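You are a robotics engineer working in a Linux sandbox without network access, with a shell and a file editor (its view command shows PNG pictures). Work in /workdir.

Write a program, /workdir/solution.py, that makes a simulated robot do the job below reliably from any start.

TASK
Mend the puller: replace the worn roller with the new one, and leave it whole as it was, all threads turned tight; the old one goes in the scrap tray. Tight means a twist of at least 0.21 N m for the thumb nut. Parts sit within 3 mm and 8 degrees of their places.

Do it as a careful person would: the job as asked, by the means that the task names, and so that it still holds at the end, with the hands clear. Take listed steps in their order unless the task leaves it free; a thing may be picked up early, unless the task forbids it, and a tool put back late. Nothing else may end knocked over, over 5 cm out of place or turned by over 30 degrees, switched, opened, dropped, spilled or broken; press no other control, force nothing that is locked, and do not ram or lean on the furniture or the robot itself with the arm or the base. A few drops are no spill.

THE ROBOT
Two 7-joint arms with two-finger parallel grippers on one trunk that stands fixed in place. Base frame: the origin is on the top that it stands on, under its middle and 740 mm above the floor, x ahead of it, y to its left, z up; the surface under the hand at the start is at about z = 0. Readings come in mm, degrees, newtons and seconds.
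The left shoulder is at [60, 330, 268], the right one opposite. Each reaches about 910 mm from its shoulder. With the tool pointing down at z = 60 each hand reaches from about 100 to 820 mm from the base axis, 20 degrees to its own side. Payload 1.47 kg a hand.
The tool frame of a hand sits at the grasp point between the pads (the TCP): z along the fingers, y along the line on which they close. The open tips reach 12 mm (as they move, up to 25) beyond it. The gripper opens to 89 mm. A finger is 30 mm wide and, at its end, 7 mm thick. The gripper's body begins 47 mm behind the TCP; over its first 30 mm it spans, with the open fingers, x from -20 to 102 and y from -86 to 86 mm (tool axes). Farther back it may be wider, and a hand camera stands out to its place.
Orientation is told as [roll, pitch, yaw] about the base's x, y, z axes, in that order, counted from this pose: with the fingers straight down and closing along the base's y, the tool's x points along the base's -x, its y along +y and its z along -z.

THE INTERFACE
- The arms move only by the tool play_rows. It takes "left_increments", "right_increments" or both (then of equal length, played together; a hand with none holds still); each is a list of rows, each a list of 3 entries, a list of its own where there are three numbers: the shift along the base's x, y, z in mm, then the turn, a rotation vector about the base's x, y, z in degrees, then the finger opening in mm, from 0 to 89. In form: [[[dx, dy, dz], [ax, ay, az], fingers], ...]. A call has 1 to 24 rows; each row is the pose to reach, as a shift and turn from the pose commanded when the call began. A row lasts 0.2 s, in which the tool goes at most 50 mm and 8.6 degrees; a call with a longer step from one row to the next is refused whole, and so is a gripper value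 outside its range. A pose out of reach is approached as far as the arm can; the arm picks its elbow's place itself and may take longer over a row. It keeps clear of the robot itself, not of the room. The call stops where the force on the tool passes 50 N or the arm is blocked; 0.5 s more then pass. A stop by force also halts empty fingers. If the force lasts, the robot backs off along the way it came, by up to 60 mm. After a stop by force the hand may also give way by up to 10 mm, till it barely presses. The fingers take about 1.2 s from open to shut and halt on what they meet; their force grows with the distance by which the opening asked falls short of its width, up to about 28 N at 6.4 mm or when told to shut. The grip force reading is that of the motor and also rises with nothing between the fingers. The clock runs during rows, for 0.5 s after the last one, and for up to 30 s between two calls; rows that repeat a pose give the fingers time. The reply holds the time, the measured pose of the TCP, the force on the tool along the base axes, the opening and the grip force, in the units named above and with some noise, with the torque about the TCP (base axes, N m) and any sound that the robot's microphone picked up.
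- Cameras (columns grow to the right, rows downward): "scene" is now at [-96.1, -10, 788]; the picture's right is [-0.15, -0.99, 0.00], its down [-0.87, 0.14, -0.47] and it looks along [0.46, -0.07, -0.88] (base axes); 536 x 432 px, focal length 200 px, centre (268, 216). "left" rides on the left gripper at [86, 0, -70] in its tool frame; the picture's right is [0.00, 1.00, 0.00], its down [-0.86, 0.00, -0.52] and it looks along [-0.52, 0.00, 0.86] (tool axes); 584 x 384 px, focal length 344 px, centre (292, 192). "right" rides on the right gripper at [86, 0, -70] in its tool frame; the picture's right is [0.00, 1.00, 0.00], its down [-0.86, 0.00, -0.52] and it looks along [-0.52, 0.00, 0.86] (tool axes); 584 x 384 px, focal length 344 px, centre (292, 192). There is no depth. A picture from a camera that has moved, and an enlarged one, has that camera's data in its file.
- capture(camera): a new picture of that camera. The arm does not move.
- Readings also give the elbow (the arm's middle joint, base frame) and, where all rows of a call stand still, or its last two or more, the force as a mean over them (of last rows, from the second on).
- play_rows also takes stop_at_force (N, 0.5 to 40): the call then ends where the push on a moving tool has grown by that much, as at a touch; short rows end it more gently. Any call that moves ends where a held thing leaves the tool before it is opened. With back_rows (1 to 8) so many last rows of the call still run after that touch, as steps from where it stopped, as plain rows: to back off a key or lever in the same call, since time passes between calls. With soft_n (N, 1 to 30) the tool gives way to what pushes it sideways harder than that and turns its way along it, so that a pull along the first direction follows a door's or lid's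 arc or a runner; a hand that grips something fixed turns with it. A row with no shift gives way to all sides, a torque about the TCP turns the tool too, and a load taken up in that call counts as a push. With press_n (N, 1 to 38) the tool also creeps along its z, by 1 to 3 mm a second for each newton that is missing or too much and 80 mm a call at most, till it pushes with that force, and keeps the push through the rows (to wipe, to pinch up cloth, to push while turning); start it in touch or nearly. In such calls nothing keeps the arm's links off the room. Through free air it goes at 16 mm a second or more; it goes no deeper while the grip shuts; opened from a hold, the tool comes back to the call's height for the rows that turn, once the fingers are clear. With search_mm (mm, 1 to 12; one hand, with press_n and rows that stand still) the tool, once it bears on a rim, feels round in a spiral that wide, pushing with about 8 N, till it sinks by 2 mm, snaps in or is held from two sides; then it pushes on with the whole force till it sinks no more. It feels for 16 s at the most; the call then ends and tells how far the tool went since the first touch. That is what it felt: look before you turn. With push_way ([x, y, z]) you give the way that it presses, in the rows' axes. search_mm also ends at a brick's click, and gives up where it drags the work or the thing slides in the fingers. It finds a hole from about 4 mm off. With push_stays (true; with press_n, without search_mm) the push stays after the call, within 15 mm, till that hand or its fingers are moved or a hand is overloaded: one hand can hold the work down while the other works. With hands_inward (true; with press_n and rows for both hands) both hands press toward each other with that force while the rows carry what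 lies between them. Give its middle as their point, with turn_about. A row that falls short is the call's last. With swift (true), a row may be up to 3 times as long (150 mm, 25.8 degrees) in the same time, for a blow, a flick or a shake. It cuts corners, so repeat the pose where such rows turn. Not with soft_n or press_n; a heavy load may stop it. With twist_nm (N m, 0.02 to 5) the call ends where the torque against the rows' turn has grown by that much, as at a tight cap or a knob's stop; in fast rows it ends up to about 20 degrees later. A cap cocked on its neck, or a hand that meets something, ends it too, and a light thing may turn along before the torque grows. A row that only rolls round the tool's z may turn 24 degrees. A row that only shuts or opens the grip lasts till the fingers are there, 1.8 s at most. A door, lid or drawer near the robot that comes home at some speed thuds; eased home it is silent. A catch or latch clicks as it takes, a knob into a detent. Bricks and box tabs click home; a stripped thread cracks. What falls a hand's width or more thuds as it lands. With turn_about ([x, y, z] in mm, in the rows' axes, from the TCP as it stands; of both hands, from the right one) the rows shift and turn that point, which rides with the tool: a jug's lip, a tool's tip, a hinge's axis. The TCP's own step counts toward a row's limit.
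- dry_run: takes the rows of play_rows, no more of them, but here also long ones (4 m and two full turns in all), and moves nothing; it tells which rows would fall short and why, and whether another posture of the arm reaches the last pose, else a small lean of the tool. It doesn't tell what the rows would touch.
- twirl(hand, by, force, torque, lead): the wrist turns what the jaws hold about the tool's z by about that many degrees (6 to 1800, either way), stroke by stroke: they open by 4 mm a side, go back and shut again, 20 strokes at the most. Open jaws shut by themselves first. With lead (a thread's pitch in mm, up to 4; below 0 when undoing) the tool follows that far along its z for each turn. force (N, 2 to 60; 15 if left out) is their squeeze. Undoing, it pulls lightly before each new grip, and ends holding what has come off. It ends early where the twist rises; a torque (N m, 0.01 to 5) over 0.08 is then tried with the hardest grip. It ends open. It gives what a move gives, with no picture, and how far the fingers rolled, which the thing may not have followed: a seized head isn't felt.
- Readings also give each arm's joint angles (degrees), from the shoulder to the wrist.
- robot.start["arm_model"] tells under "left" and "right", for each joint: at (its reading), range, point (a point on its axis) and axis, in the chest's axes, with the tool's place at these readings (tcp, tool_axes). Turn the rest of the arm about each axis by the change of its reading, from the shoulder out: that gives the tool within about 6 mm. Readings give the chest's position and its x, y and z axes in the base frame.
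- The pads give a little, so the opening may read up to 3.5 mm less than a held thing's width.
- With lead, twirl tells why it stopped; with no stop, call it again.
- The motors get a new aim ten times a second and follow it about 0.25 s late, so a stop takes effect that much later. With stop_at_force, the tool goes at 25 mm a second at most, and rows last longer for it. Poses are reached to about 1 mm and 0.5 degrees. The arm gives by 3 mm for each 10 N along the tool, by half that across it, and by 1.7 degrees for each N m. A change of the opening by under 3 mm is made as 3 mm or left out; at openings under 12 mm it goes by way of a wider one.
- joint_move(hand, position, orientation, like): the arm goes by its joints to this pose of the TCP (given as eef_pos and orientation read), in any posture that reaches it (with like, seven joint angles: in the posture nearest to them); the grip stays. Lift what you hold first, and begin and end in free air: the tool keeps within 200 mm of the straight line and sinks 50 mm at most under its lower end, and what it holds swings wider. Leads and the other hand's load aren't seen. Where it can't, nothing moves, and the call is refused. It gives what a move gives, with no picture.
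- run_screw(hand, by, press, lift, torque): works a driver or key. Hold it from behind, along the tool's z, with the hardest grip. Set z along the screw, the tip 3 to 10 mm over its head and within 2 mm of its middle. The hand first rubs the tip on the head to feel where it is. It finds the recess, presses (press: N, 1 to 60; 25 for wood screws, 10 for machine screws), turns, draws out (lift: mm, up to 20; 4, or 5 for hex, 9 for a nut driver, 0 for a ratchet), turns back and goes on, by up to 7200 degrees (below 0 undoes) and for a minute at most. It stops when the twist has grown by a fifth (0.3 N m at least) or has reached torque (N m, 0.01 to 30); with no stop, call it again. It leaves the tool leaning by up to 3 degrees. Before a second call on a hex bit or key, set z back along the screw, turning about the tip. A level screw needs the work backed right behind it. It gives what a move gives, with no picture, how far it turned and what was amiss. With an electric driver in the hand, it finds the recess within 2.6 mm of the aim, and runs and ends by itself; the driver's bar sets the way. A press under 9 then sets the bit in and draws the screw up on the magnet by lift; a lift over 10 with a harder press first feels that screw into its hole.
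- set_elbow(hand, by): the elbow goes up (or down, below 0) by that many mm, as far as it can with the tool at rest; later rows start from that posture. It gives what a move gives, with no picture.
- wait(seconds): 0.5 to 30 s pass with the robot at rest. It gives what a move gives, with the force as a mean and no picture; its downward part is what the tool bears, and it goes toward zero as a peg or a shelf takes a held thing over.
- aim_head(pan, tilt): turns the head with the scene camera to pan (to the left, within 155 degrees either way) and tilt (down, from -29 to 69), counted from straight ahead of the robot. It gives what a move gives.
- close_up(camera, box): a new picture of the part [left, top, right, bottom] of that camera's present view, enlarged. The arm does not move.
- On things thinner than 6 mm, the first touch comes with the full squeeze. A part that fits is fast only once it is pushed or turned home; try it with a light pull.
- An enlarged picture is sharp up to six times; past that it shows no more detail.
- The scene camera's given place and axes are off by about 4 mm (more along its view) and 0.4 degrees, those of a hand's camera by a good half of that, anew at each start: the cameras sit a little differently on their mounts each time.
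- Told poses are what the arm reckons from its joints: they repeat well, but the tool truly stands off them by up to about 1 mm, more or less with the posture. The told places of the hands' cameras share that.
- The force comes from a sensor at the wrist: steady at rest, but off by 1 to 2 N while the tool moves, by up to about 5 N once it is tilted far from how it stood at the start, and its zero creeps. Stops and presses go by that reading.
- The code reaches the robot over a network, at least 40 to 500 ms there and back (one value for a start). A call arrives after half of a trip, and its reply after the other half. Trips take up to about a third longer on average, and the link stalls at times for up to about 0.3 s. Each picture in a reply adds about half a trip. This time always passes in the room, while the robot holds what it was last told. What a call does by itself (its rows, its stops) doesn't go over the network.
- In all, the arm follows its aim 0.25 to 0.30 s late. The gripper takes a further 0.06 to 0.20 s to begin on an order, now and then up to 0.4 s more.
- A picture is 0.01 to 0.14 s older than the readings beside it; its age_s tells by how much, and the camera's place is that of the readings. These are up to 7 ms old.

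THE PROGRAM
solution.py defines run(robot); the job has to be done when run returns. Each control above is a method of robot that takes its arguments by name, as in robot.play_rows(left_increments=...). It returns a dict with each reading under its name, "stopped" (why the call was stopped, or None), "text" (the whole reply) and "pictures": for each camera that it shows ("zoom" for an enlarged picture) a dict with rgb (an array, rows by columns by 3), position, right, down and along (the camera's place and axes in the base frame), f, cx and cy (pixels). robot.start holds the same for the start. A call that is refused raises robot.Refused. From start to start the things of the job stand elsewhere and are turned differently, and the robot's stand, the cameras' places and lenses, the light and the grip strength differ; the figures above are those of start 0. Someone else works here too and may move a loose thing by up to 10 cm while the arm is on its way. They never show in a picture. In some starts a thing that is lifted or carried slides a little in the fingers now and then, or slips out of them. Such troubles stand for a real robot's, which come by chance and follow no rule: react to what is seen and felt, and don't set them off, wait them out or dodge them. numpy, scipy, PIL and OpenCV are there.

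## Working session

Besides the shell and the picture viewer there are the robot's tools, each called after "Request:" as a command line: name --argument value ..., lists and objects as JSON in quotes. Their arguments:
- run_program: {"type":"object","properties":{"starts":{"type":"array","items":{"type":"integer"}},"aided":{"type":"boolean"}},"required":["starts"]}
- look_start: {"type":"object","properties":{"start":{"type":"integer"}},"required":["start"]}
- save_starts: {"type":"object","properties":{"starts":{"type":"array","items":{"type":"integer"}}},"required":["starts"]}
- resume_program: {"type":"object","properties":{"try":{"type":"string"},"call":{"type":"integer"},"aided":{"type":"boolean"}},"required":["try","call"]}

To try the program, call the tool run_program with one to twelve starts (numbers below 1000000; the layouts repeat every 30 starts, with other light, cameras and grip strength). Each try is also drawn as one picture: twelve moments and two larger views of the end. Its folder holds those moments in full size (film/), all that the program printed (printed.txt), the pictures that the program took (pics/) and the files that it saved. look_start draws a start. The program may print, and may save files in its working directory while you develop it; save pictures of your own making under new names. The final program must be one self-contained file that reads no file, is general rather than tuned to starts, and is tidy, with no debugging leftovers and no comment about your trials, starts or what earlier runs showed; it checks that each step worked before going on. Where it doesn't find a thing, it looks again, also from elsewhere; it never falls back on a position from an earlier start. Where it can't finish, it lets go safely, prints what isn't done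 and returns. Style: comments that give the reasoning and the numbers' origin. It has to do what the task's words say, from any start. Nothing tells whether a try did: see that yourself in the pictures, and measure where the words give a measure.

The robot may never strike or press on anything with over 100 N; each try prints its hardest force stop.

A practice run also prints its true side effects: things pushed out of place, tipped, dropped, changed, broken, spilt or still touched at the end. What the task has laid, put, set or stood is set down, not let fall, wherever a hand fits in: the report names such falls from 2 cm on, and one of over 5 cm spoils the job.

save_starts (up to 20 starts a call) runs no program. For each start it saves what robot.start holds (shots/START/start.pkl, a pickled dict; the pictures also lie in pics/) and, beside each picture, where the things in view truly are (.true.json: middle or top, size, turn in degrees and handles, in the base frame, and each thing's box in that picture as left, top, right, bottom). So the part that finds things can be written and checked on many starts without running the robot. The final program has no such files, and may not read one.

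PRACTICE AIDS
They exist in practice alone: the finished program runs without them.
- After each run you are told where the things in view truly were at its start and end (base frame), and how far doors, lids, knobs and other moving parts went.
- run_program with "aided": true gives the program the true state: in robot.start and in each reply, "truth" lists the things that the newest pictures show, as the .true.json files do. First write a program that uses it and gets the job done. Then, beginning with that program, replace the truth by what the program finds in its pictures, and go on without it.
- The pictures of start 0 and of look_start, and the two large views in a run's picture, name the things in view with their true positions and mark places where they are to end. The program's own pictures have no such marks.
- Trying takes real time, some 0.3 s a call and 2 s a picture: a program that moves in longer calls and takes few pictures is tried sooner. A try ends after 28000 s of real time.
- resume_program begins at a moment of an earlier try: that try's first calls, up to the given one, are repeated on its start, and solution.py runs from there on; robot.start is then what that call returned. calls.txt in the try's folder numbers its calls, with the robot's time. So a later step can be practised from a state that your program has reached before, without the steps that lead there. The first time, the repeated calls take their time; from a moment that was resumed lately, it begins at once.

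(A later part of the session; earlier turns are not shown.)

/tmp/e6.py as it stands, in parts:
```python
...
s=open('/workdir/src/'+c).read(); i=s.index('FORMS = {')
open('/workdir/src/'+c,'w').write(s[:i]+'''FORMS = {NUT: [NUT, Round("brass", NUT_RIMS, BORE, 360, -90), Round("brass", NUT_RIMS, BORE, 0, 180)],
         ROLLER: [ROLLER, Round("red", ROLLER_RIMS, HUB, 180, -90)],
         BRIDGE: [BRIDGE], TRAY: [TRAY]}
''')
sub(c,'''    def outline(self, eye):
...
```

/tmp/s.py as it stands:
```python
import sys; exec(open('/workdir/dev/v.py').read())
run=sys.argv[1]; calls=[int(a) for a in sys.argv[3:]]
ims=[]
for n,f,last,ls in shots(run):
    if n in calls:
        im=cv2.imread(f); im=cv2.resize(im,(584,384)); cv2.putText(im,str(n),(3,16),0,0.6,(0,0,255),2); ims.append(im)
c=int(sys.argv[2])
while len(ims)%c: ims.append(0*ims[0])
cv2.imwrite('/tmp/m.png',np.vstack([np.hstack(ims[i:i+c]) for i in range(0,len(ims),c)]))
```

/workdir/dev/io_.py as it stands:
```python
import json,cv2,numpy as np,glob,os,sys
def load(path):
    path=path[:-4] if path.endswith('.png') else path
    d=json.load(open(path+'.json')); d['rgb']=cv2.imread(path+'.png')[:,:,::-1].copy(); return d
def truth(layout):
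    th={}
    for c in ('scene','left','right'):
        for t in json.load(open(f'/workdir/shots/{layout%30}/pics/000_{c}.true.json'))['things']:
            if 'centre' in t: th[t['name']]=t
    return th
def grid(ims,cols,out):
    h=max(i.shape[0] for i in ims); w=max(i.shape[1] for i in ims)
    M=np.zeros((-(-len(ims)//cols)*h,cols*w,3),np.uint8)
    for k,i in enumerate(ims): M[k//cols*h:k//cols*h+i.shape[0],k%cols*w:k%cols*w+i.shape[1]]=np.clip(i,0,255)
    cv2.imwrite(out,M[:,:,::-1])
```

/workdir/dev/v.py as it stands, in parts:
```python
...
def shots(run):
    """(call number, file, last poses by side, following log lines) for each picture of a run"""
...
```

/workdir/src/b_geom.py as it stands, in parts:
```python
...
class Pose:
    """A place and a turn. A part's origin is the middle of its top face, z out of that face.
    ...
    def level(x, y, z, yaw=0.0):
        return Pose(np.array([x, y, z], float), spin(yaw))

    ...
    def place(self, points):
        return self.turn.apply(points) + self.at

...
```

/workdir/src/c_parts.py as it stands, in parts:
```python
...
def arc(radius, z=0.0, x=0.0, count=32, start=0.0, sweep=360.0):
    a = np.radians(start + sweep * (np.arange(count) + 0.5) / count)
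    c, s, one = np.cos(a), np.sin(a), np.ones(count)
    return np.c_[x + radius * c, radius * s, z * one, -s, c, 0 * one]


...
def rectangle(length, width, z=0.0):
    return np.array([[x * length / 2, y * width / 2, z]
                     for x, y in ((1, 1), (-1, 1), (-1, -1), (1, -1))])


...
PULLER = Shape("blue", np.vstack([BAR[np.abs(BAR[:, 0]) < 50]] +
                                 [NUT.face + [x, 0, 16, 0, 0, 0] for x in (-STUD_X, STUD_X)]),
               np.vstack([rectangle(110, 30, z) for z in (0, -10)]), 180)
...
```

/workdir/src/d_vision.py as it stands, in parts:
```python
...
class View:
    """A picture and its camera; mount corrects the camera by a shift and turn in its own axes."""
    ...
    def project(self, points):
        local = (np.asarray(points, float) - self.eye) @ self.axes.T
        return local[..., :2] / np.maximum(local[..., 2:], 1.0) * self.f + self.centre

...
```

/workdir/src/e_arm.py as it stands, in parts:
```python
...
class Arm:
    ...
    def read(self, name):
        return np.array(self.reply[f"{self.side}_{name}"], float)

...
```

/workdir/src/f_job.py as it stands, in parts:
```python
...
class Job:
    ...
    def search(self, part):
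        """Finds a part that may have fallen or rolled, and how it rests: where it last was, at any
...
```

```bash
cd /workdir && grep -E "^ *(17[0-9]|180|20[0-3]|22[0-4]|24[4-9]) " runs/025_start34/log.txt | grep -E "capture|close_up|play" | sed -e 's/, / /g' -e 's/  */ /g'| cut -c1-170; python /tmp/s.py 025_start34 2 172 176 180 202
```

```text
 170 311.0 play r 13 [-43.9 79.8 -89.9] [0.0 -0.0 -96.9] 64 -> [296.9 -0.4 239.0] [0.2 -0.1 124.6] F [0.4 0.2 0.5] M 0.01 w 64.4 j137 [-13 59 89] 
 171 311.0 capture {'camera': 'right'} 
 172 311.0 close_up {'camera': 'right' 'box': [83 13 514 296]} 
 174 315.3 play r 17 [-12.6 146.8 0.3] [0.1 -0.0 120.1] 64 -> [284.5 146.7 240.5] [-0.3 -0.2 -115.3] F [0.5 0.4 0.1] M 0.0 w 64.4 j137 [6 70 17] 
 175 315.3 capture {'camera': 'right'} 
 176 315.3 close_up {'camera': 'right' 'box': [76 20 488 291]} 
 178 319.6 play r 17 [-121.1 -84.1 -0.2] [0.1 -0.0 120.0] 64 -> [162.7 62.2 239.9] [0.1 0.0 5.2] F [0.4 0.2 0.5] M -0.01 w 64.4 j137 [-20 114 -75] 
 179 319.6 capture {'camera': 'right'} 
 180 319.6 close_up {'camera': 'right' 'box': [139 62 464 275]} 
 200 350.1 play r 1 [0.0 0.0 0.0] [0.0 0.0 0.0] 48.9717 -> [275.8 31.3 180.0] [0.0 15.0 -54.7] F [0.4 0.9 0.6] M 0.04 w 49.3 j137 [-75 130 -73] 
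 201 353.2 play r 3 [-14.4 20.4 -93.3] [0.0 0.0 0.0] 48.9717 {'stop_at_force': 4.0} -> [268.2 43.3 127.6] [0.0 14.9 -54.8] F [1.5 0.7 1.1] M 0.08 w 49.3 j137 [-68 124 -82
 202 354.1 play r 1 [0.2 0.1 0.0] [0.0 0.0 0.0] 48.9717 -> [268.1 43.4 127.7] [0.0 15.0 -54.8] F [0.6 1.2 0.9] M 0.05 w 49.3 j137 [-68 124 -82] 
 203 355.1 play r 1 [-6.3 8.9 -40.9] [0.0 0.0 0.0] 48.9717 {'stop_at_force': 4.0} -> [268.9 43.4 126.8] [0.0 14.9 -54.8] F [0.8 0.7 0.6] M 0.04 w 49.3 j137 [-67 123 -83] 
 220 377.6 play r 8 [84.8 6.0 -59.9] [-0.0 0.0 -58.7] 48.9717 -> [253.6 63.7 180.3] [0.0 -0.2 -55.0] F [0.0 0.4 -0.1] M 0.01 w 49.3 j137 [-80 144 -59] 
 221 378.4 play r 1 [0.0 0.0 0.0] [0.0 0.0 0.0] 48.9885 -> [253.6 63.7 180.2] [0.0 -0.2 -54.8] F [0.0 0.4 0.0] M 0.01 w 49.3 j137 [-80 144 -59] 
 222 381.4 play r 3 [-0.0 -0.0 -92.3] [0.0 0.0 0.0] 48.9885 {'stop_at_force': 4.0} -> [254.1 64.3 131.0] [0.1 -0.3 -54.8] F [0.6 0.5 0.2] M 0.01 w 49.3 j137 [-78 142 -63]
 223 382.2 play r 1 [0.1 0.1 0.0] [0.0 0.0 0.0] 48.9885 -> [253.9 64.3 131.0] [0.0 -0.2 -54.8] F [0.5 0.5 0.2] M 0.01 w 49.3 j137 [-78 142 -63] 
 224 383.2 play r 1 [-0.0 -0.0 -43.2] [0.0 0.0 0.0] 48.9885 {'stop_at_force': 4.0} -> [254.6 64.2 130.6] [0.1 -0.2 -54.8] F [1.1 0.4 0.8] M 0.03 w 49.3 j137 [-77 141 -63]
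 244 405.8 play r 5 [120.8 -10.3 -60.1] [2.6 14.9 -27.7] 48.9885 -> [290.6 47.1 180.3] [-0.1 15.3 -24.0] F [0.3 1.0 0.2] M 0.05 w 49.3 j137 [-78 129 -114] 
 245 406.7 play r 1 [0.0 0.0 0.0] [0.0 0.0 0.0] 48.0213 -> [289.7 47.4 180.4] [0.1 15.2 -23.9] F [0.4 0.9 0.3] M 0.04 w 49.3 j137 [-77 129 -114] 
 246 410.4 play r 3 [-22.9 10.2 -93.6] [0.0 0.0 0.0] 48.0213 {'stop_at_force': 4.0} -> [272.8 54.8 114.0] [0.0 15.3 -23.9] F [0.3 0.2 1.5] M 0.06 w 47.2 j137 [-78 132 -12
 247 411.3 play r 1 [0.0 0.0 0.0] [0.0 0.0 0.0] 48.0213 -> [272.9 54.8 114.0] [0.1 15.2 -23.9] F [0.1 0.7 1.1] M 0.04 w 46.8 j137 [-78 132 -121] 
 248 412.3 play r 1 [-6.7 3.0 -27.3] [0.0 0.0 0.0] 48.0213 {'stop_at_force': 4.0} -> [273.3 54.6 113.9] [0.1 15.2 -24.0] F [0.5 1.2 0.3] M 0.06 w 46.8 j137 [-78 132 -121]
 249 413.3 play r 2 [16.4 -7.4 66.1] [-0.0 -0.0 -0.0] 48.0213 -> [288.8 46.9 180.2] [0.1 15.2 -23.9] F [0.3 0.9 0.4] M 0.05 w 46.8 j137 [-76 128 -114] 
```

```bash
cd /workdir && python /tmp/s.py 025_start34 3 172 176 180 && grep -n "recognise\|fit " runs/025_start34/log.txt | awk -F: '{print $2}' | awk '$1==180' | cut -c1-150 | head -40
```

```text
 180  319.6    fit NUT <245.70 74.36 16.00 y1.0 t0.0> q0.67 
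 180  319.6    fit EDGE <249.83 68.27 30.40 y-56.8 t0.0> q0.81 
 180  319.6    fit UPSIDE <243.81 74.61 16.00 y-0.2 t0.0> q0.53 
 180  319.6    fit UPSIDE <251.35 65.90 16.00 y0.8 t0.0> q0.58 
 180  319.6    fit UPSIDE <252.05 81.74 16.00 y-0.0 t0.0> q0.42 
 180  319.6    fit UPSIDE <239.89 85.21 16.00 y1.0 t0.0> q0.38 
 180  319.6    fit UPSIDE <231.40 75.90 16.00 y0.6 t0.0> q0.38 
 180  319.6    fit UPSIDE <187.47 143.93 16.00 y1.0 t0.0> q0.54 
 180  319.6 << recognise (view (NUT EDGE UPSIDE) <247.61 69.66 16.00 y0.0 t0.0> 90 fn) = (EDGE <249.83 68.27 30.40 y-56.8 t0.0>)
 180  319.6    fit NUT <250.80 55.30 16.00 y0.9 t0.0> q0.57 
 180  319.6    fit NUT <259.59 60.63 16.00 y-0.7 t0.0> q0.52 
 180  319.6    fit NUT <254.53 44.80 16.00 y-0.4 t0.0> q0.44 
 180  319.6    fit NUT <241.41 46.48 16.00 y-2.4 t0.0> q0.47 
 180  319.6    fit NUT <246.49 36.99 16.00 y-2.4 t0.0> q0.47 
 180  319.6    fit NUT <234.30 124.40 16.00 y-1.6 t0.0> q0.49 
 180  319.6    fit EDGE <250.53 56.85 30.40 y151.9 t0.0> q0.62 
 180  319.6    fit EDGE <252.63 56.09 30.40 y-56.6 t0.0> q0.80 
 180  319.6    fit UPSIDE <252.19 50.47 16.00 y-1.8 t0.0> q0.50 
 180  319.6    fit UPSIDE <258.56 59.37 16.00 y3.6 t0.0> q0.57 
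 180  319.6    fit UPSIDE <244.23 42.49 16.00 y-0.6 t0.0> q0.38 
 180  319.6    fit UPSIDE <201.18 99.52 16.00 y0.5 t0.0> q0.50 
 180  319.6    fit UPSIDE <200.28 38.54 16.00 y3.5 t0.0> q0.49 
 180  319.6    fit UPSIDE <231.04 121.46 16.00 y4.7 t0.0> q0.39 
 180  319.6 << recognise (view (NUT EDGE UPSIDE) <247.61 69.66 16.00 y0.0 t0.0> 90 fn) = (EDGE <252.63 56.09 30.40 y-56.6 t0.0>)
 180  319.6    fit NUT <249.56 58.01 16.00 y-2.5 t0.0> q0.57 
 180  319.6    fit NUT <241.32 51.32 16.00 y-1.1 t0.0> q0.53 
 180  319.6    fit NUT <251.34 47.59 16.00 y0.9 t0.0> q0.46 
 180  319.6    fit NUT <282.74 98.72 16.00 y2.3 t0.0> q0.52 
 180  319.6    fit NUT <251.22 67.77 16.00 y-0.1 t0.0> q0.36 
 180  319.6    fit NUT <283.32 159.63 16.00 y1.8 t0.0> q0.57 
 180  319.6    fit EDGE <246.11 61.16 30.40 y84.4 t0.0> q0.53 
 180  319.6    fit EDGE <245.72 60.31 30.40 y-88.8 t0.0> q0.38 
 180  319.6    fit EDGE <247.29 62.38 30.40 y-112.7 t0.0> q0.46 
 180  319.6    fit UPSIDE <248.06 57.11 16.00 y1.9 t0.0> q0.54 
 180  319.6    fit UPSIDE <283.06 159.54 16.00 y3.1 t0.0> q0.49 
 180  319.6    fit UPSIDE <282.38 98.72 16.00 y1.8 t0.0> q0.49 
 180  319.6    fit UPSIDE <246.35 46.48 16.00 y0.6 t0.0> q0.44 
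 180  319.6    fit UPSIDE <221.26 4.25 16.00 y-2.0 t0.0> q0.55 
 180  319.6    fit UPSIDE <244.68 69.81 16.00 y2.8 t0.0> q0.35 
```

View /tmp/m.png

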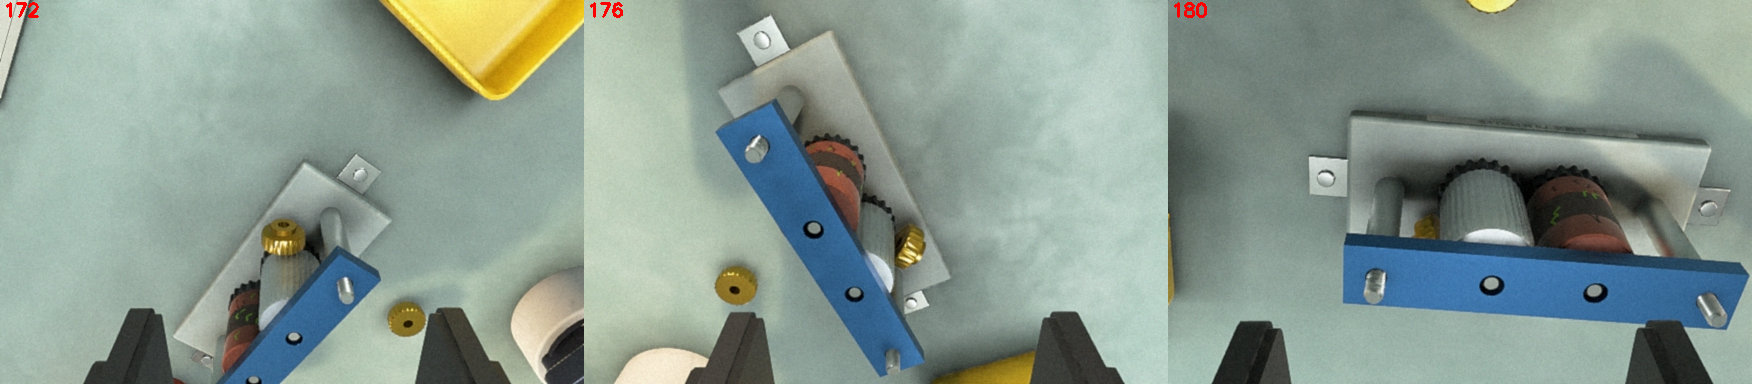

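```bash
cd /workdir && cat > dev/slips.py <<'E'
import sys,re,glob
# slips.py PATTERN...: natural slips and where the part was found
for pat in sys.argv[1:]:
  for d in sorted(glob.glob('/workdir/runs/'+pat)):
    try: L=open(d+'/log.txt').read().split('\n')
    except: continue
    P=None; out=[]; last=-9
    for i,l in enumerate(L):
        m=re.search(r'fit PULLER <([-\d.]+) ([-\d.]+)',l)
        if m: P=(float(m.group(1)),float(m.group(2)))
        if '!! INJECT' in l: last=int(l.split()[0])
        m=re.match(r' *(\d+) .*!! \w+ Dropped \((.*)\)',l)
        if m and int(m.group(1))>last+2:
            last=int(m.group(1)); name=m.group(2)
            at=[re.search(r'-> \[([-\d., ]+)\]',x) for x in L[max(0,i-6):i] if 'play' in x]
            at=[float(v) for v in at[-1].group(1).split(',')] if at and at[-1] else [0,0,0]
            res='?'
            for x in L[i:i+900]:
                k=re.search(r'<< (examine|inspect|locate|search).*= \(?(\w+)? ?<?([-\d.]+)? ?([-\d.]+)?',x)
                if k and k.group(1)=='inspect': res='pins '+x.split('=')[-1]; break
                if k and k.group(4): res='%s %d %d'%(k.group(2),float(k.group(3))-P[0],float(k.group(4))-P[1]); break
            out.append('%d %s@(%d %d %d)->%s'%(last,name.split()[-1] if 'roller' not in name else name.split()[0],at[0]-P[0],at[1]-P[1],at[2],res))
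    print(d.split('/')[-1],'; '.join(out))
E
python dev/slips.py '019*' '020*' '021*' '022*' '025*'; python - <<'E'
import json,glob
f=sorted(glob.glob('/workdir/shots/*/pics/*scene*.true.json'))[0]
for t in (lambda j:j if isinstance(j,list) else j.get('things',j))(json.load(open(f))): print({k:v for k,v in t.items() if k!='box'})
E
```

```text
019_start1 386 nut@(-48 52 149)->pins  0.70
019_start16 249 bridge@(-101 -28 136)->pins  -0.47
019_start17 124 nut@(87 109 148)->pins  0.69; 544 nut@(-139 19 101)->?
019_start3 
019_start4 165 new@(8 168 152)->pins  1.40; 200 new@(130 -31 176)->pins  1.40; 430 nut@(110 109 149)->pins  0.04
019_start5 
019_start6 211 nut@(75 -47 148)->?
019_start7 
020_start15 
020_start16 
020_start17 150 worn@(0 23 148)->pins  1.37
020_start18 143 bridge@(-110 70 78)->pins  1.50
020_start6 172 new@(37 45 174)->pins  1.52; 217 new@(119 112 162)->pins  1.52; 242 new@(150 122 158)->pins  1.52; 330 nut@(13 99 149)->?
020_start7 
020_start8 
020_start9 83 nut@(-89 -88 149)->pins  1.11; 212 bridge@(21 250 92)->pins  0; 262 nut@(-99 77 132)->pins  0.03
021_start11 
021_start13 
021_start14 
021_start19 
021_start20 
021_start23 
021_start24 
021_start26 
021_start28 
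021_start6 
022_start11 208 bridge@(110 -39 92)->pins  0
022_start13 154 bridge@(-69 13 149)->pins  1.92
022_start14 
022_start19 
022_start20 
022_start23 
022_start24 
022_start26 
022_start28 
022_start6 356 nut@(131 85 74)->?; 1072 nut@(129 73 101)->?
025_start11 183 worn@(0 22 133)->pins  2.03; 261 nut@(-109 18 108)->UPSIDE -80 -14; 508 nut@(109 -100 149)->EDGE 115 -100
025_start13 196 new@(50 158 161)->ROLLER 49 155; 551 bridge@(-130 0 118)->BRIDGE -129 0; 611 nut@(-70 159 149)->NUT -82 178; 648 nut@(-83 178 148)->NUT -170 215
025_start19 
025_start24 
025_start26 322 nut@(90 120 105)->UPSIDE 121 148; 445 nut@(-167 -28 147)->UPSIDE -160 -32; 485 nut@(-137 -22 109)->EDGE -206 35; 633 nut@(-136 -18 147)->UPSIDE -257 3; 691 nut@(-109 -38 107)->EDGE -90 -52; 881 nut@(-108 0 145)->EDGE -98 -36; 948 nut@(-108 0 127)->NUT -141 23
025_start28 
025_start3 
025_start32 
025_start34 
025_start6 84 nut@(1 73 148)->pins  7.27
{'name': 'knurled roller', 'centre': [330.0, -13.0, 52.0], 'size': [44.0, 43.0, 60.0], 'yaw': -90.0, 'tilt': 0, 'foot_top_z': [22.0, 82.0]}
{'name': 'new roller', 'centre': [221.0, -89.0, 30.0], 'size': [44.0, 43.0, 60.0], 'yaw': -5.0, 'tilt': 0, 'foot_top_z': [0.0, 60.0]}
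{'name': 'bearing bridge', 'centre': [330.0, 10.0, 89.0], 'size': [172.0, 30.0, 10.0], 'yaw': -90.0, 'tilt': 0, 'foot_top_z': [84.0, 94.0]}
{'name': 'thumb nut', 'centre': [330.0, 82.0, 102.0], 'size': [30.0, 30.0, 16.0], 'yaw': -90.0, 'tilt': 0, 'foot_top_z': [94.0, 110.0]}
{'name': 'thumb nut', 'centre': [330.0, -62.0, 102.0], 'size': [30.0, 30.0, 16.0], 'yaw': -90.0, 'tilt': 0, 'foot_top_z': [94.0, 110.0]}
{'name': 'worn roller', 'centre': [330.0, 33.0, 52.0], 'size': [44.0, 43.0, 60.0], 'yaw': -90.0, 'tilt': 0, 'foot_top_z': [22.0, 82.0]}
{'name': 'scrap tray', 'top': [360.0, -260.0, 4.0], 'size': [144.0, 114.0], 'yaw': -94.0}
{'name': 'film puller leaflet', 'centre': [624.0, 37.0, 133.0], 'size': [420.0, 193.0, 265.0], 'yaw': -96.0, 'tilt': 0, 'foot_top_z': [0.0, 265.0]}
{'name': 'scrap tray', 'centre': [360.0, -260.0, 20.0], 'size': [150.0, 120.0, 40.0], 'yaw': -94.0, 'tilt': 0, 'foot_top_z': [0.0, 40.0]}
```

Request:
resume_program --try "025_start24" --call 389 --aided true

```text
start 24: the program ran to its end; ended at 828 s after 4 calls; force stops 0; side effects: roller new was dropped, not set down; puller nut was dropped, not set down; puller nut was dropped, not set down; picture: runs/027_start24/film.png
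truly, at the start (base frame, mm): knurled roller middle [280.0, -63.0, 52.0], turned -90.0 degrees; new roller middle [234.0, 140.0, 30.0], turned 26.0 degrees; bearing bridge middle [280.0, -40.0, 89.0], turned -90.0 degrees; thumb nut middle [280.0, 32.0, 102.0], turned -90.0 degrees; thumb nut middle [280.0, -112.0, 102.0], turned -90.0 degrees; worn roller middle [280.0, -17.0, 52.0], turned -90.0 degrees; scrap tray top [310.0, -310.0, 4.0], turned -94.0 degrees; film puller leaflet middle [541.0, 11.0, 133.0], turned -86.0 degrees; scrap tray middle [310.0, -310.0, 20.0], turned -94.0 degrees
truly, at the end (base frame, mm): knurled roller middle [280.0, -63.0, 52.0], turned -90.0 degrees; new roller middle [381.0, 267.0, 30.0], turned 26.0 degrees; bearing bridge middle [160.0, -99.0, 18.0], turned -76.0 degrees; thumb nut middle [146.0, 47.0, 8.0], turned -45.0 degrees; thumb nut middle [162.0, -131.0, 8.0], turned -138.0 degrees; worn roller middle [339.0, -314.0, 41.0], turned -89.0 degrees; film puller leaflet middle [541.0, 11.0, 133.0], turned -86.0 degrees; scrap tray middle [314.0, -310.0, 20.0], turned -94.0 degrees
t=827 calls=4
```

```bash
cd /workdir && head -3 runs/027_start24/log.txt | cut -c1-600; ls runs/027_start24/pics | tail -4; python - <<'E'
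import cv2,glob,numpy as np
fs=sorted(glob.glob('/workdir/runs/027_start24/pics/*.png'))[-3:]
ims=[cv2.resize(cv2.imread(f),(584,470 if 'left' not in f else 470)) for f in fs[1:]]
cv2.imwrite('/tmp/m.png',np.hstack(ims))
E
```

```text
   0    0.0 {'right_eef_pos': [149.3, 18.5, 60.4], 'right_orientation': [0.2, 64.8, -65.8], 'right_contact_force': [0.5, 0.3, -0.3], 'right_moment': [0.03, 0.03, 0.09], 'right_grip_width': 0.0, 'right_gripper_force': 22.7, 'right_joint angles': [-71.3, -12.1, 120.2, 163.3, 110.7, 70.2, -165.1], 'right_elbow': [74.9, -233.1, 549.1], "right joints allow a turn about the tool's z of": [340.0, -10.0]}
   1    0.0    capture {'camera': 'scene'} knurled roller [280.0, -63.0, 52.0] y-90.0 t0; new roller [381.0, 267.0, 30.0] y26.0 t0; bearing bridge [160.0, -99.0, 18.0] y-76.0 t9; thumb nut [146.0, 47.0, 8.0] y-45.0 t0; thumb nut [162.0, -131.0, 8.0] y-138.0 t0; worn roller [339.0, -314.0, 41.0] y-89.0 t47; scrap tray [314.0, -310.0, 20.0] y-94.0 t0; film puller leaflet [541.0, 11.0, 133.0] y-86.0 t0
   2    0.0    close_up {'camera': 'scene', 'box': [240, 168, 411, 306]} 
444_zoom.json
444_zoom.png
446_left.json
446_left.png
```

View /tmp/m.png

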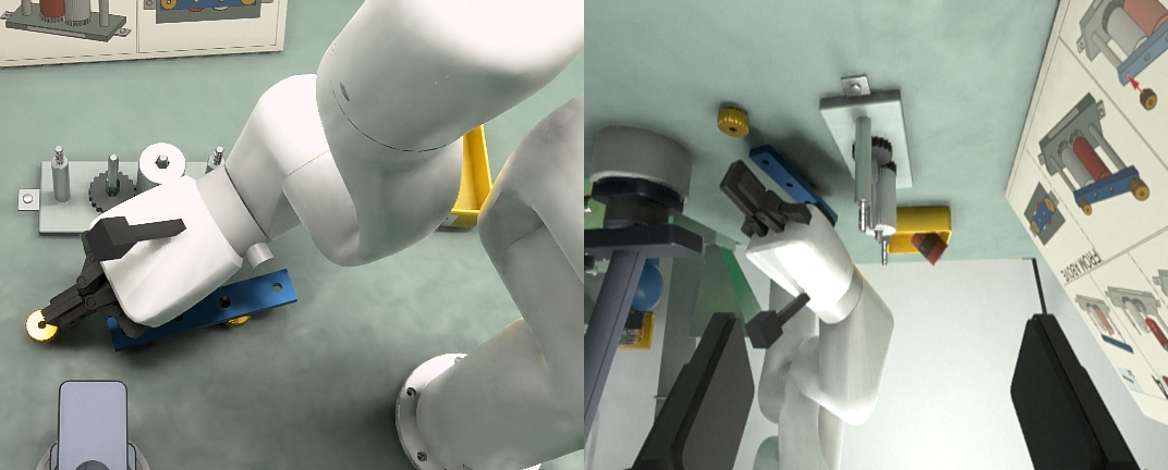

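```bash
cd /workdir && cat > dev/fk.py <<'E'
import pickle,numpy as np,glob
from scipy.spatial.transform import Rotation as R
from scipy.optimize import least_squares
s=pickle.load(open(sorted(glob.glob('/workdir/shots/*/start.pkl'))[0],'rb'))
def fk(q,side='right'):
    m=s['arm_model'][side]; T=np.eye(4); pts=[];axs=[]
    for k in range(7):
        p=np.array(m['point'][k],float);a=np.array(m['axis'][k],float)
        pts.append(T[:3,:3]@p+T[:3,3]);axs.append(T[:3,:3]@a)
        r=R.from_rotvec(a/np.linalg.norm(a)*(q[k]-m['at'][k]),degrees=True).as_matrix(); M=np.eye(4);M[:3,:3]=r;M[:3,3]=p-r@p;T=T@M
    c=np.array(s['chest position'])
    tcp=T[:3,:3]@np.array(m['tcp'])+T[:3,3]+c
    A=T[:3,:3]@np.array(m['tool_axes']).T@np.diag([-1,1,-1])
    return tcp,A,np.array(pts)+c,np.array(axs)
def ik(at,ori,j137,side='right'):
    W=R.from_euler('xyz',ori,degrees=True); best=None
    rng=np.random.default_rng(0)
    for _ in range(30):
        def f(q):
            t,A,_,_=fk(q,side); return np.r_[t-at,(R.from_matrix(A)*W.inv()).as_rotvec(degrees=True)*3,(q[[0,2,6]]-j137)]
        r=least_squares(f,[j137[0],rng.uniform(-60,60),j137[1],rng.uniform(20,170),rng.uniform(-180,180),rng.uniform(-90,170),j137[2]])
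        if best is None or r.cost<best.cost: best=r
    return best.x,best.cost
if __name__=='__main__':
    np.set_printoptions(precision=0,suppress=True,linewidth=200)
    print({k:v for k,v in s['arm_model']['right'].items()})
    for at,ori,j in [([145.2,20.2,67],[2.8,65.5,-62.8],[-58,49,-32]),([361.1,17.8,45.5],[1.8,65.1,-91.3],[-31,42,-33]),([361.4,-35.7,43.6],[-.1,65.1,-135.8],[5,35,-35]),([366.1,59.2,51.5],[1.9,65.3,-88.2],[-25,44,-27])]:
        q,c=ik(np.array(at),ori,np.array(j)); t,A,p,a=fk(q); print(q,round(c,1)); print(p[3:], (p[4:]-t)@A, np.round(a[4:]@A*100),sep='\n')
E
python dev/fk.py; grep -E "^ *(2[0-9][0-9]|3[0-9][0-9]|4[0-9][0-9]) " runs/025_start24/log.txt | grep -o -E "(worn roller|scrap tray|new roller|bearing bridge) \[[^]]*\] y[-0-9.]* t[0-9]*" | uniq | tail -12
```

```text
{'at': [64.43, -29.01, -24.96, 116.68, -11.93, 90.1, -137.78], 'range': [[-175.0, 175.0], [-116.0, 118.0], [-175.0, 175.0], [-3.0, 181.0], [-175.0, 175.0], [-95.0, 178.0], [-175.0, 175.0]], 'point': [[60.0, -330.0, 0.0], [60.0, -330.0, 0.0], [-1.3, -458.2, 256.3], [36.6, -430.2, 279.4], [300.7, -211.5, 355.3], [300.7, -211.5, 355.3], [356.9, -160.7, 258.2]], 'axis': [[0.0, 0.0, 1.0], [-0.9021, 0.4316, 0.0], [-0.2093, -0.4375, 0.8745], [-0.6585, 0.7242, 0.2047], [0.7399, 0.6727, 0.0002], [-0.6727, 0.7399, -0.002], [0.0002, -0.0026, -1.0]], 'slides': [False, False, False, False, False, False, False], 'tcp': [357.0, -161.0, 108.4], 'tool_axes': [[-1.0, -0.001, -0.0002], [-0.001, 1.0, -0.0026], [0.0002, -0.0026, -1.0]]}
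[ -58.   93.   49.  160. -101.   16.  -32.] 0.2
[[ 247. -557.  221.]
 [ 213. -225.  109.]
 [ 213. -225.  109.]
 [ 201. -104.  129.]]
[[ 64. -40. 247.]
 [ 64. -40. 247.]
 [ -0.  -0. 150.]]
[[ -23.   14.  -96.]
 [ -53.  -85.    0.]
 [  -0.   -0. -100.]]
[-31.  62.  42. 145. -65. -32. -33.] 0.1
[[ 316. -441.  372.]
 [ 306. -230.   91.]
 [ 306. -230.   91.]
 [ 353. -118.  109.]]
[[ 64. -41. 247.]
 [ 64. -41. 247.]
 [ -0.  -0. 150.]]
[[  44.  -29.  -85.]
 [ -54.  -84.    0.]
 [  -0.   -0. -100.]]
[   5.   60.   35.  158. -364.  -92.  -35.] 0.1
[[ 332. -276.  377.]
 [ 152. -179.   91.]
 [ 152. -179.   91.]
 [ 264. -130.  107.]]
[[ 62. -44. 247.]
 [ 62. -44. 247.]
 [ -0.  -0. 150.]]
[[  82.  -58.    3.]
 [ -58.  -82.    0.]
 [  -0.   -0. -100.]]
[-25.  63.  44. 138. -67. -29. -27.] 0.2
[[ 328. -413.  367.]
 [ 331. -193.   93.]
 [ 331. -193.   93.]
 [ 365.  -77.  114.]]
[[ 68. -35. 247.]
 [ 68. -35. 247.]
 [ -0.  -0. 150.]]
[[  43.  -22.  -87.]
 [ -45.  -89.    0.]
 [  -0.   -0. -100.]]
bearing bridge [160.0, -100.0, 5.0] y-78.0 t0
worn roller [306.0, -308.0, 157.0] y-94.0 t0
worn roller [306.0, -309.0, 34.0] y-94.0 t0
new roller [244.0, 126.0, 30.0] y27.0 t0
new roller [330.0, 183.0, 22.0] y156.0 t90
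new roller [279.0, -18.0, 136.0] y30.0 t180
new roller [280.0, -16.0, 137.0] y28.0 t180
new roller [280.0, -17.0, 52.0] y27.0 t180
bearing bridge [279.0, -41.0, 127.0] y-90.0 t0
```

```bash
cd /workdir && cat > /tmp/tl.py <<'E'
import re,glob,numpy as np
from scipy.spatial.transform import Rotation as R
for d in sorted(glob.glob('/workdir/runs/02[0-5]*')):
    try: L=open(d+'/log.txt').read().split('\n')
    except: continue
    for i,l in enumerate(L):
        if '>> set_down' in l:
            m=re.search(r'set_down \( (\w+) <([-\d.]+) ([-\d.]+) ([-\d.]+) y([-\d.]+) t([\d.]+)',l)
            x,y,z,yaw,t=map(float,m.groups()[1:]); side=m.group(1)
            if t<31: continue
            sh=np.array([60,330 if side=='left' else -330])
            w=np.array([x,y,z])+R.from_euler('xyz',[0,t,yaw],degrees=True).apply([0,0,247])
            rel=(yaw-np.degrees(np.arctan2(y-sh[1],x-sh[0])))%360
            j=re.search(r'j137 (\[[^]]*\])',L[i+1]); res=next((a for a in L[i:i+12] if 'set_down' in a and '>>' not in a),'')
            nxt=next((re.search(r'= \((\w+)',a).group(1) for a in L[i:i+150] if '<< recognise' in a),'')
            fr=next((re.search(r'= \((.*)\)',a).group(1) for a in L[:i][::-1] if '<< approach' in a),'')
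            print(d[-11:],l.split()[0],'[%s]'%fr,'%d %d y%d t%d'%(x,y,yaw,t),'rel %d'%rel,'R %d'%np.hypot(x-sh[0],y-sh[1]),'wr %d'%np.linalg.norm(w[:2]-sh),j and j.group(1),res.split()[-1] if res else '', nxt,'LEANT' if 'leant' in ' '.join(L[i:i+4]) else '')
E
python /tmp/tl.py
```

```text
Traceback (most recent call last):
  File "/tmp/tl.py", line 16, in <module>
    fr=next((re.search(r'= \((.*)\)',a).group(1) for a in L[:i][::-1] if '<< approach' in a),'')
  File "/tmp/tl.py", line 16, in <genexpr>
    fr=next((re.search(r'= \((.*)\)',a).group(1) for a in L[:i][::-1] if '<< approach' in a),'')
             ^^^^^^^^^^^^^^^^^^^^^^^^^^^^^^^^
AttributeError: 'NoneType' object has no attribute 'group'
```

```bash
cd /workdir && sed -i "s/fr=next((re.search(r'= \\\\((.\*)\\\\)',a).group(1) for/fr=next((a.split('=')[-1].strip() for/" /tmp/tl.py && python /tmp/tl.py
```

```text
/020_start6 198 [True] 342 124 y164 t65 rel 106 R 535 wr 519 [66, 16, 149] True  
/020_start6 268 [True] 342 124 y164 t65 rel 106 R 535 wr 519 [-62, 136, 134] True  
/020_start6 356 [True] 358 -3 y-94 t60 rel 217 R 442 wr 303 [-47, 61, -90] True  
022_start11 324 [True] 344 25 y-73 t65 rel 235 R 455 wr 376 [20, 8, -162] True  
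022_start11 374 [True] 346 17 y-73 t65 rel 236 R 450 wr 376 [-16, 43, -160] True  
022_start11 391 [True] 344 24 y-73 t65 rel 235 R 454 wr 376 [-20, 48, -159] True  
022_start13 302 [True] 198 4 y-93 t65 rel 198 R 362 wr 166 [81, -28, -174] True  
022_start14 288 [True] 384 135 y74 t65 rel 105 R 378 wr 383 [-35, 35, -156] True  
022_start20 244 [True] 435 15 y-99 t65 rel 217 R 510 wr 360 [-5, 32, -168] True  
022_start26 482 [True] 221 -73 y-84 t60 rel 217 R 302 wr 186 [-64, 49, 36] True  
/022_start6 327 [True] 358 16 y-93 t65 rel 217 R 457 wr 312 [-31, 42, -33] False  LEANT
/022_start6 333 [True] 357 -23 y-96 t65 rel 217 R 426 wr 285 [-39, 42, -35] False  LEANT
/022_start6 341 [True] 359 56 y-90 t65 rel 217 R 488 wr 340 [-25, 44, -27] False  LEANT
/022_start6 349 [True] 362 -36 y-135 t65 rel 180 R 421 wr 197 [5, 35, -35] False  LEANT
/022_start6 355 [True] 360 96 y-87 t65 rel 217 R 521 wr 370 [-22, 49, -24] nut)  
/022_start6 990 [True] 367 89 y142 t60 rel 179 R 390 wr 176 [62, -20, 20] True  
/022_start6 1015 [True] 358 16 y-93 t65 rel 217 R 457 wr 312 [-8, 37, -175] True  
/022_start6 1037 [True] 358 -3 y-94 t60 rel 217 R 442 wr 303 [-16, 45, -175] True  
/022_start6 1053 [True] 368 -50 y-137 t60 rel 180 R 415 wr 201 [-41, 108, -118] False  
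/022_start6 1059 [True] 359 64 y-90 t60 rel 217 R 495 wr 349 [-78, 118, -141] True  
025_start11 301 [(right 330 -30)] 347 38 y-71 t60 rel 236 R 466 wr 390 [7, 25, -156] True EDGE 
025_start11 318 [(right 0 0)] 347 -33 y-60 t65 rel 253 R 413 wr 412 [-4, 22, -156] True NUT 
025_start11 547 [(right 0 -15)] 347 -33 y-60 t65 rel 254 R 413 wr 412 [-11, 30, -154] True NUT 
025_start19 350 [(right 180 0)] 298 227 y-150 t65 rel 142 R 606 wr 449 [-75, 162, -12] True ROLLER 
025_start19 659 [(left 30 -45)] 134 96 y49 t45 rel 121 R 244 wr 212 [22, 21, -160] True EDGE 
025_start19 733 [(right 0 0)] 175 25 y-108 t65 rel 179 R 373 wr 149 [33, 51, -150] False UPSIDE 
025_start19 741 [(right 0 0)] 381 -55 y-83 t65 rel 235 R 423 wr 349 [5, 9, -164] True UPSIDE 
025_start19 777 [(right 330 0)] 136 105 y166 t65 rel 86 R 442 wr 506 [66, 46, 164] True UPSIDE 
025_start19 815 [(right 180 -45)] 154 58 y-103 t45 rel 180 R 399 wr 225 [-17, 108, -128] True EDGE 
025_start19 831 [(right 0 -15)] 156 64 y-103 t65 rel 180 R 406 wr 182 [148, -52, 83] True NUT 
025_start24 312 [(right 180 -15)] 343 153 y-157 t65 rel 142 R 560 wr 404 [-60, 129, 173] True ROLLER 
025_start24 388 [(right 0 0)] 149 18 y-66 t65 rel 218 R 359 wr 230 [-58, 49, -32] False  LEANT
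025_start24 397 [(right 0 0)] 149 18 y-66 t65 rel 218 R 359 wr 230 [-58, 50, -31] False  LEANT
025_start24 406 [(right 0 0)] 149 18 y-66 t65 rel 218 R 359 wr 230 [-57, 49, -28] False  LEANT
025_start24 416 [(right 0 0)] 149 18 y-66 t65 rel 218 R 359 wr 230 [-67, 47, -37] False  LEANT
025_start26 389 [(right 330 -45)] 210 0 y-114 t45 rel 179 R 362 wr 187 [-35, 78, 118] True EDGE 
025_start26 484 [(right 300 -30)] 192 38 y-109 t60 rel 180 R 391 wr 177 [25, 52, -160] nut) EDGE 
025_start26 527 [(right 0 -30)] 161 84 y-85 t60 rel 198 R 426 wr 233 [57, 8, -176] True NUT 
025_start26 675 [(right 210 -45)] 210 0 y-114 t45 rel 179 R 362 wr 187 [-18, 101, -130] True EDGE 
025_start28 289 [(right 180 0)] 379 -124 y-90 t65 rel 236 R 380 wr 319 [-120, 122, -163] True ROLLER 
/025_start3 469 [(right 270 -30)] 107 -80 y-139 t38 rel 141 R 253 wr 164 [-60, 114, -15] True UPSIDE 
/025_start3 500 [(right 240 -15)] 299 -23 y-90 t65 rel 218 R 389 wr 253 [-56, 55, 42] True EDGE 
/025_start3 521 [(right 0 0)] 299 -15 y-90 t65 rel 217 R 395 wr 256 [29, -11, -13] True NUT 
/025_start3 670 [(right 90 0)] 293 17 y-105 t65 rel 198 R 418 wr 219 [-57, 62, 68] False NUT 
/025_start3 678 [(right 90 0)] 277 156 y-95 t65 rel 198 R 532 wr 329 [-30, 66, 53] True NUT 
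```

```bash
cd /workdir && cat dev/v.py | head -60; cat dev/plan.py; ls runs/025_start34/pics | sed -n 1,12p
```

```text
import sys; sys.path.insert(0,'/workdir/dev')
from io_ import *
for f in sorted(glob.glob('/workdir/src/[a-z]_*.py')): exec(compile(open(f).read(),f,'exec'))
R='/workdir/runs/'
def draw(view,shape,pose,crop=True,size=400,txt=''):
    px=view.project(pose.place(shape.face[:,:3]))
    if crop:
        c=(px.min(0)+px.max(0))/2; h=(px.max(0)-px.min(0)).max()*0.65
    else: c=view.size/2; h=view.size[0]/2
    k=size/(2*h); M=np.array([[k,0,size/2-k*c[0]],[0,k,size/2-k*c[1]]])
    im=cv2.warpAffine(view.rgb,M,(size,size),flags=cv2.INTER_CUBIC)
    for p in px: cv2.circle(im,tuple(np.clip(np.round((M@[*p,1])*16),-1e5,1e5).astype(int).tolist()),16,(255,0,255),-1,cv2.LINE_AA,4)
    cv2.putText(im,txt,(3,14),0,0.45,(0,0,0),3); cv2.putText(im,txt,(3,14),0,0.45,(255,255,255),1)
    return im
def ps(p): return '%.2f %.2f %.2f yaw %.2f tilt %.1f'%(*p.at,p.yaw,p.tilt)
import re
np.set_printoptions(precision=2,suppress=True,linewidth=200)
def campose(p): return Pose(np.array(p['position']),Rotation.from_matrix(np.array([p['right'],p['down'],p['along']]).T))
def shots(run):
    """(call number, file, last poses by side, following log lines) for each picture of a run"""
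    files=[f for f in sorted(glob.glob(R+run+'/pics/*.png'),key=lambda f:int(os.path.basename(f).split('_')[0])) if not os.path.basename(f).startswith('000_')]
    last={};out=[]
    for l in open(R+run+'/log.txt').read().split('\n'):
        m=re.search(r'(?:play|twir) (\w).*-> (\[.*?\]) (\[.*?\])',l)
        if m: last[m.group(1)]=Pose(np.array(eval(m.group(2))),Rotation.from_euler('xyz',eval(m.group(3)),degrees=True))
        if re.search(r"^ *\d+ +[\d.]+ +(capture|close_up) ",l) and len(out)<len(files): out.append((int(l.split()[0]),files[len(out)],dict(last),[l]))
        elif out: out[-1][3].append(l)
    return out
def drawo(view,shape,pose,txt='',size=400):
    px=view.project(pose.place(shape.outline(pose.inverse().place(view.eye))[:,:3]))
    c=(px.min(0)+px.max(0))/2; h=(px.max(0)-px.min(0)).max()*0.75
    k=size/(2*h); M=np.array([[k,0,size/2-k*c[0]],[0,k,size/2-k*c[1]]])
    im=cv2.warpAffine(view.rgb,M,(size,size),flags=cv2.INTER_CUBIC)
    for p in px: cv2.circle(im,tuple(np.clip(np.round((M@[*p,1])*16),-1e5,1e5).astype(int).tolist()),24,(255,0,255),-1,cv2.LINE_AA,4)
    cv2.putText(im,txt,(3,14),0,0.5,(0,0,0),3); cv2.putText(im,txt,(3,14),0,0.5,(255,255,255),1)
    return im
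exec(open('/workdir/dev/v.py').read())
import pickle,time
class Fake:
    class Refused(Exception): pass
    def __init__(s,n): s.start=pickle.load(open(f'/workdir/shots/{n}/start.pkl','rb'))
class A(Arm):
    def reaches(self,goals): return all(np.linalg.norm(g.place([0,0,247])-self.shoulder)<720 and gap(g.at,self.shoulder)>170 for g in goals)
    def park(self,swivel=0): pass
    def go(self,*goals):
        for g in goals: self.trail+=self.route(self.aim,g); self.aim=g; self.reply=dict(self.reply); self.reply[self.side+'_joint angles']=[0]*6+[self.sign*(self.wrist(g)-180)]
    def sink(self,goal,*a,**k): self.aim=goal; return 0
    def fingers(self,o): self.load=None; self.opening=o
    def rise(self,z=HOVER): self.aim=self.aim.at_height(z)
    @property
    def pose(self): return self.aim if hasattr(self,'aim') else Arm.pose.fget(self)
def job_for(n):
    t=truth(n); r=Fake(n); j=Job(r); j.arms=[A(r,'left'),A(r,'right')]; j.main=j.arms[1]
    for a in j.arms: a.trail=[]
    c=t['bearing bridge']['centre']; j.puller=Pose.level(c[0],c[1],94,90)
    j.tray.form=TRAY; j.tray.pose=Pose.level(c[0]+30,c[1]-270,40,-92)
    c=t['new roller']['centre']; j.new.form=ROLLER; j.new.pose=Pose.level(c[0],c[1],60,t['new roller']['yaw'])
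    l=t['film puller leaflet']; j.leaflet=Pose.level(*l['centre'][:2],0,l['yaw'])*Pose.level(0,-87,0)
    _,grip=j.bridge.grasp(ORIGIN,BRIDGE); j.main.opening=89
    j.kept_free=BRIDGE.pillars(j.free_places(j.main,grip)[0]*grip.held)
    return j
def P(p): return (int((520-p[1])*0.4),int((680-p[0])*0.4))
def show(j,txt):
    im=np.full((290,416,3),255,np.uint8)
    for x,y,r,top in j.pillars(): cv2.circle(im,P((x,y)),int(r*0.4),(int(200-top*0.6),)*3,-1)
    for p in j.main.trail: cv2.circle(im,P(p.at),1,(255,0,0) if p.at[2]>185 else (0,0,255),-1)
    for i,t in enumerate(txt): cv2.putText(im,t,(3,14+14*i),0,0.42,(0,120,0),1)
    return im
if __name__=='__main__':
    ims=[]
    for n in (map(int,sys.argv[1:]) if sys.argv[1:] else range(30)):
        j=job_for(n); arm=j.main; txt=[str(n)]; t0=time.time()
        for part in j.nuts+[j.bridge]:
            seat=j.puller*part.seat
            h=arm.hand_at(seat.at,STROKE_FROM+STROKE) if part.shape is NUT else arm.along(seat)
            hand,grip=part.grasp(h,part.shape); arm.go(hand.at_height(149)); arm.trail=[] if part is j.nuts[0] else arm.trail
            arm.load=grip; arm.opening=0
            try: j.put_down(arm)
            except Failure as e: txt.append('FAIL'); continue
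            pil=j.pillars(part); hand=arm.aim.at_height(27)
            txt[0]+=' | %d %d'%(clearance(np.array(part.form.pillars(part.pose))[:,:3]*[1,1,0],pil)-6,clearance(hand.place(hand_points(50)),pil))
        g=[]
        for part in [j.new,j.bridge]+j.nuts:
            try: a,turn,lean=j.best_grasp(part,[]); g.append('%s%d'%(a.side[0],lean))
            except Exception as e: g.append('X')
            keep=part.pose; part.pose=None; part.keep=keep
        for part in [j.new,j.bridge]+j.nuts: part.pose=part.keep
        txt.append(' '.join(g)); print(txt,'%.1fs'%(time.time()-t0)); ims.append(show(j,txt))
    grid(ims,5 if len(ims)>12 else 4,'/tmp/m.png')
000_left.json
000_left.png
000_right.json
000_right.png
000_scene.json
000_scene.png
014_scene.json
014_scene.png
015_zoom.json
015_zoom.png
017_scene.json
017_scene.png
```

```bash
cd /workdir && cat dev/io_.py | head -30; cat > /tmp/pl.py <<'E'
exec(open('/workdir/dev/v.py').read())
S={n:f for n,f,_,_ in shots('025_start34')}
pul=[l for l in open(R+'025_start34/log.txt') if 'fit PULLER' in l][-1]; print(pul)
x,y,z,yaw=map(float,re.search(r'<([-\d.]+) ([-\d.]+) ([-\d.]+) y([-\d.]+)',pul).groups()); P=Pose.level(x,y,0,yaw)
ims=[]
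for n in (176,180):
    p=json.load(open(S[n][:-4]+'.json')); p['rgb']=cv2.imread(S[n])[...,::-1]; v=View(p)
    im=cv2.resize(v.rgb,None,fx=1.5,fy=1.5)
    def poly(pts,c): cv2.polylines(im,[np.round((v.project(P.place(pts))+.5)*1.5).astype(np.int32)],True,c,1)
    poly(rectangle(190,80,12),(255,0,0)); poly(rectangle(190,80,0),(255,255,0)); poly(rectangle(232,20,2),(0,0,255))
    for s in (-1,1):
        poly(arc(8,12,72*s)[:,:3],(255,0,255)); poly(arc(24,22,23*s)[:,:3],(0,255,0))
    ims.append(im)
cv2.imwrite('/tmp/m.png',np.hstack(ims)[...,::-1])
E
python /tmp/pl.py
```

```text
import json,cv2,numpy as np,glob,os,sys
def load(path):
    path=path[:-4] if path.endswith('.png') else path
    d=json.load(open(path+'.json')); d['rgb']=cv2.imread(path+'.png')[:,:,::-1].copy(); return d
def truth(layout):
    th={}
    for c in ('scene','left','right'):
        for t in json.load(open(f'/workdir/shots/{layout%30}/pics/000_{c}.true.json'))['things']:
            if 'centre' in t: th[t['name']]=t
    return th
def grid(ims,cols,out):
    h=max(i.shape[0] for i in ims); w=max(i.shape[1] for i in ims)
    M=np.zeros((-(-len(ims)//cols)*h,cols*w,3),np.uint8)
    for k,i in enumerate(ims): M[k//cols*h:k//cols*h+i.shape[0],k%cols*w:k%cols*w+i.shape[1]]=np.clip(i,0,255)
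    cv2.imwrite(out,M[:,:,::-1])
  35   46.8    fit PULLER <229.81 110.08 94.00 y89.5 t0.0> q0.94 [-4.7  -1.45  1.84 -0.1  -0.52 -0.53]
```

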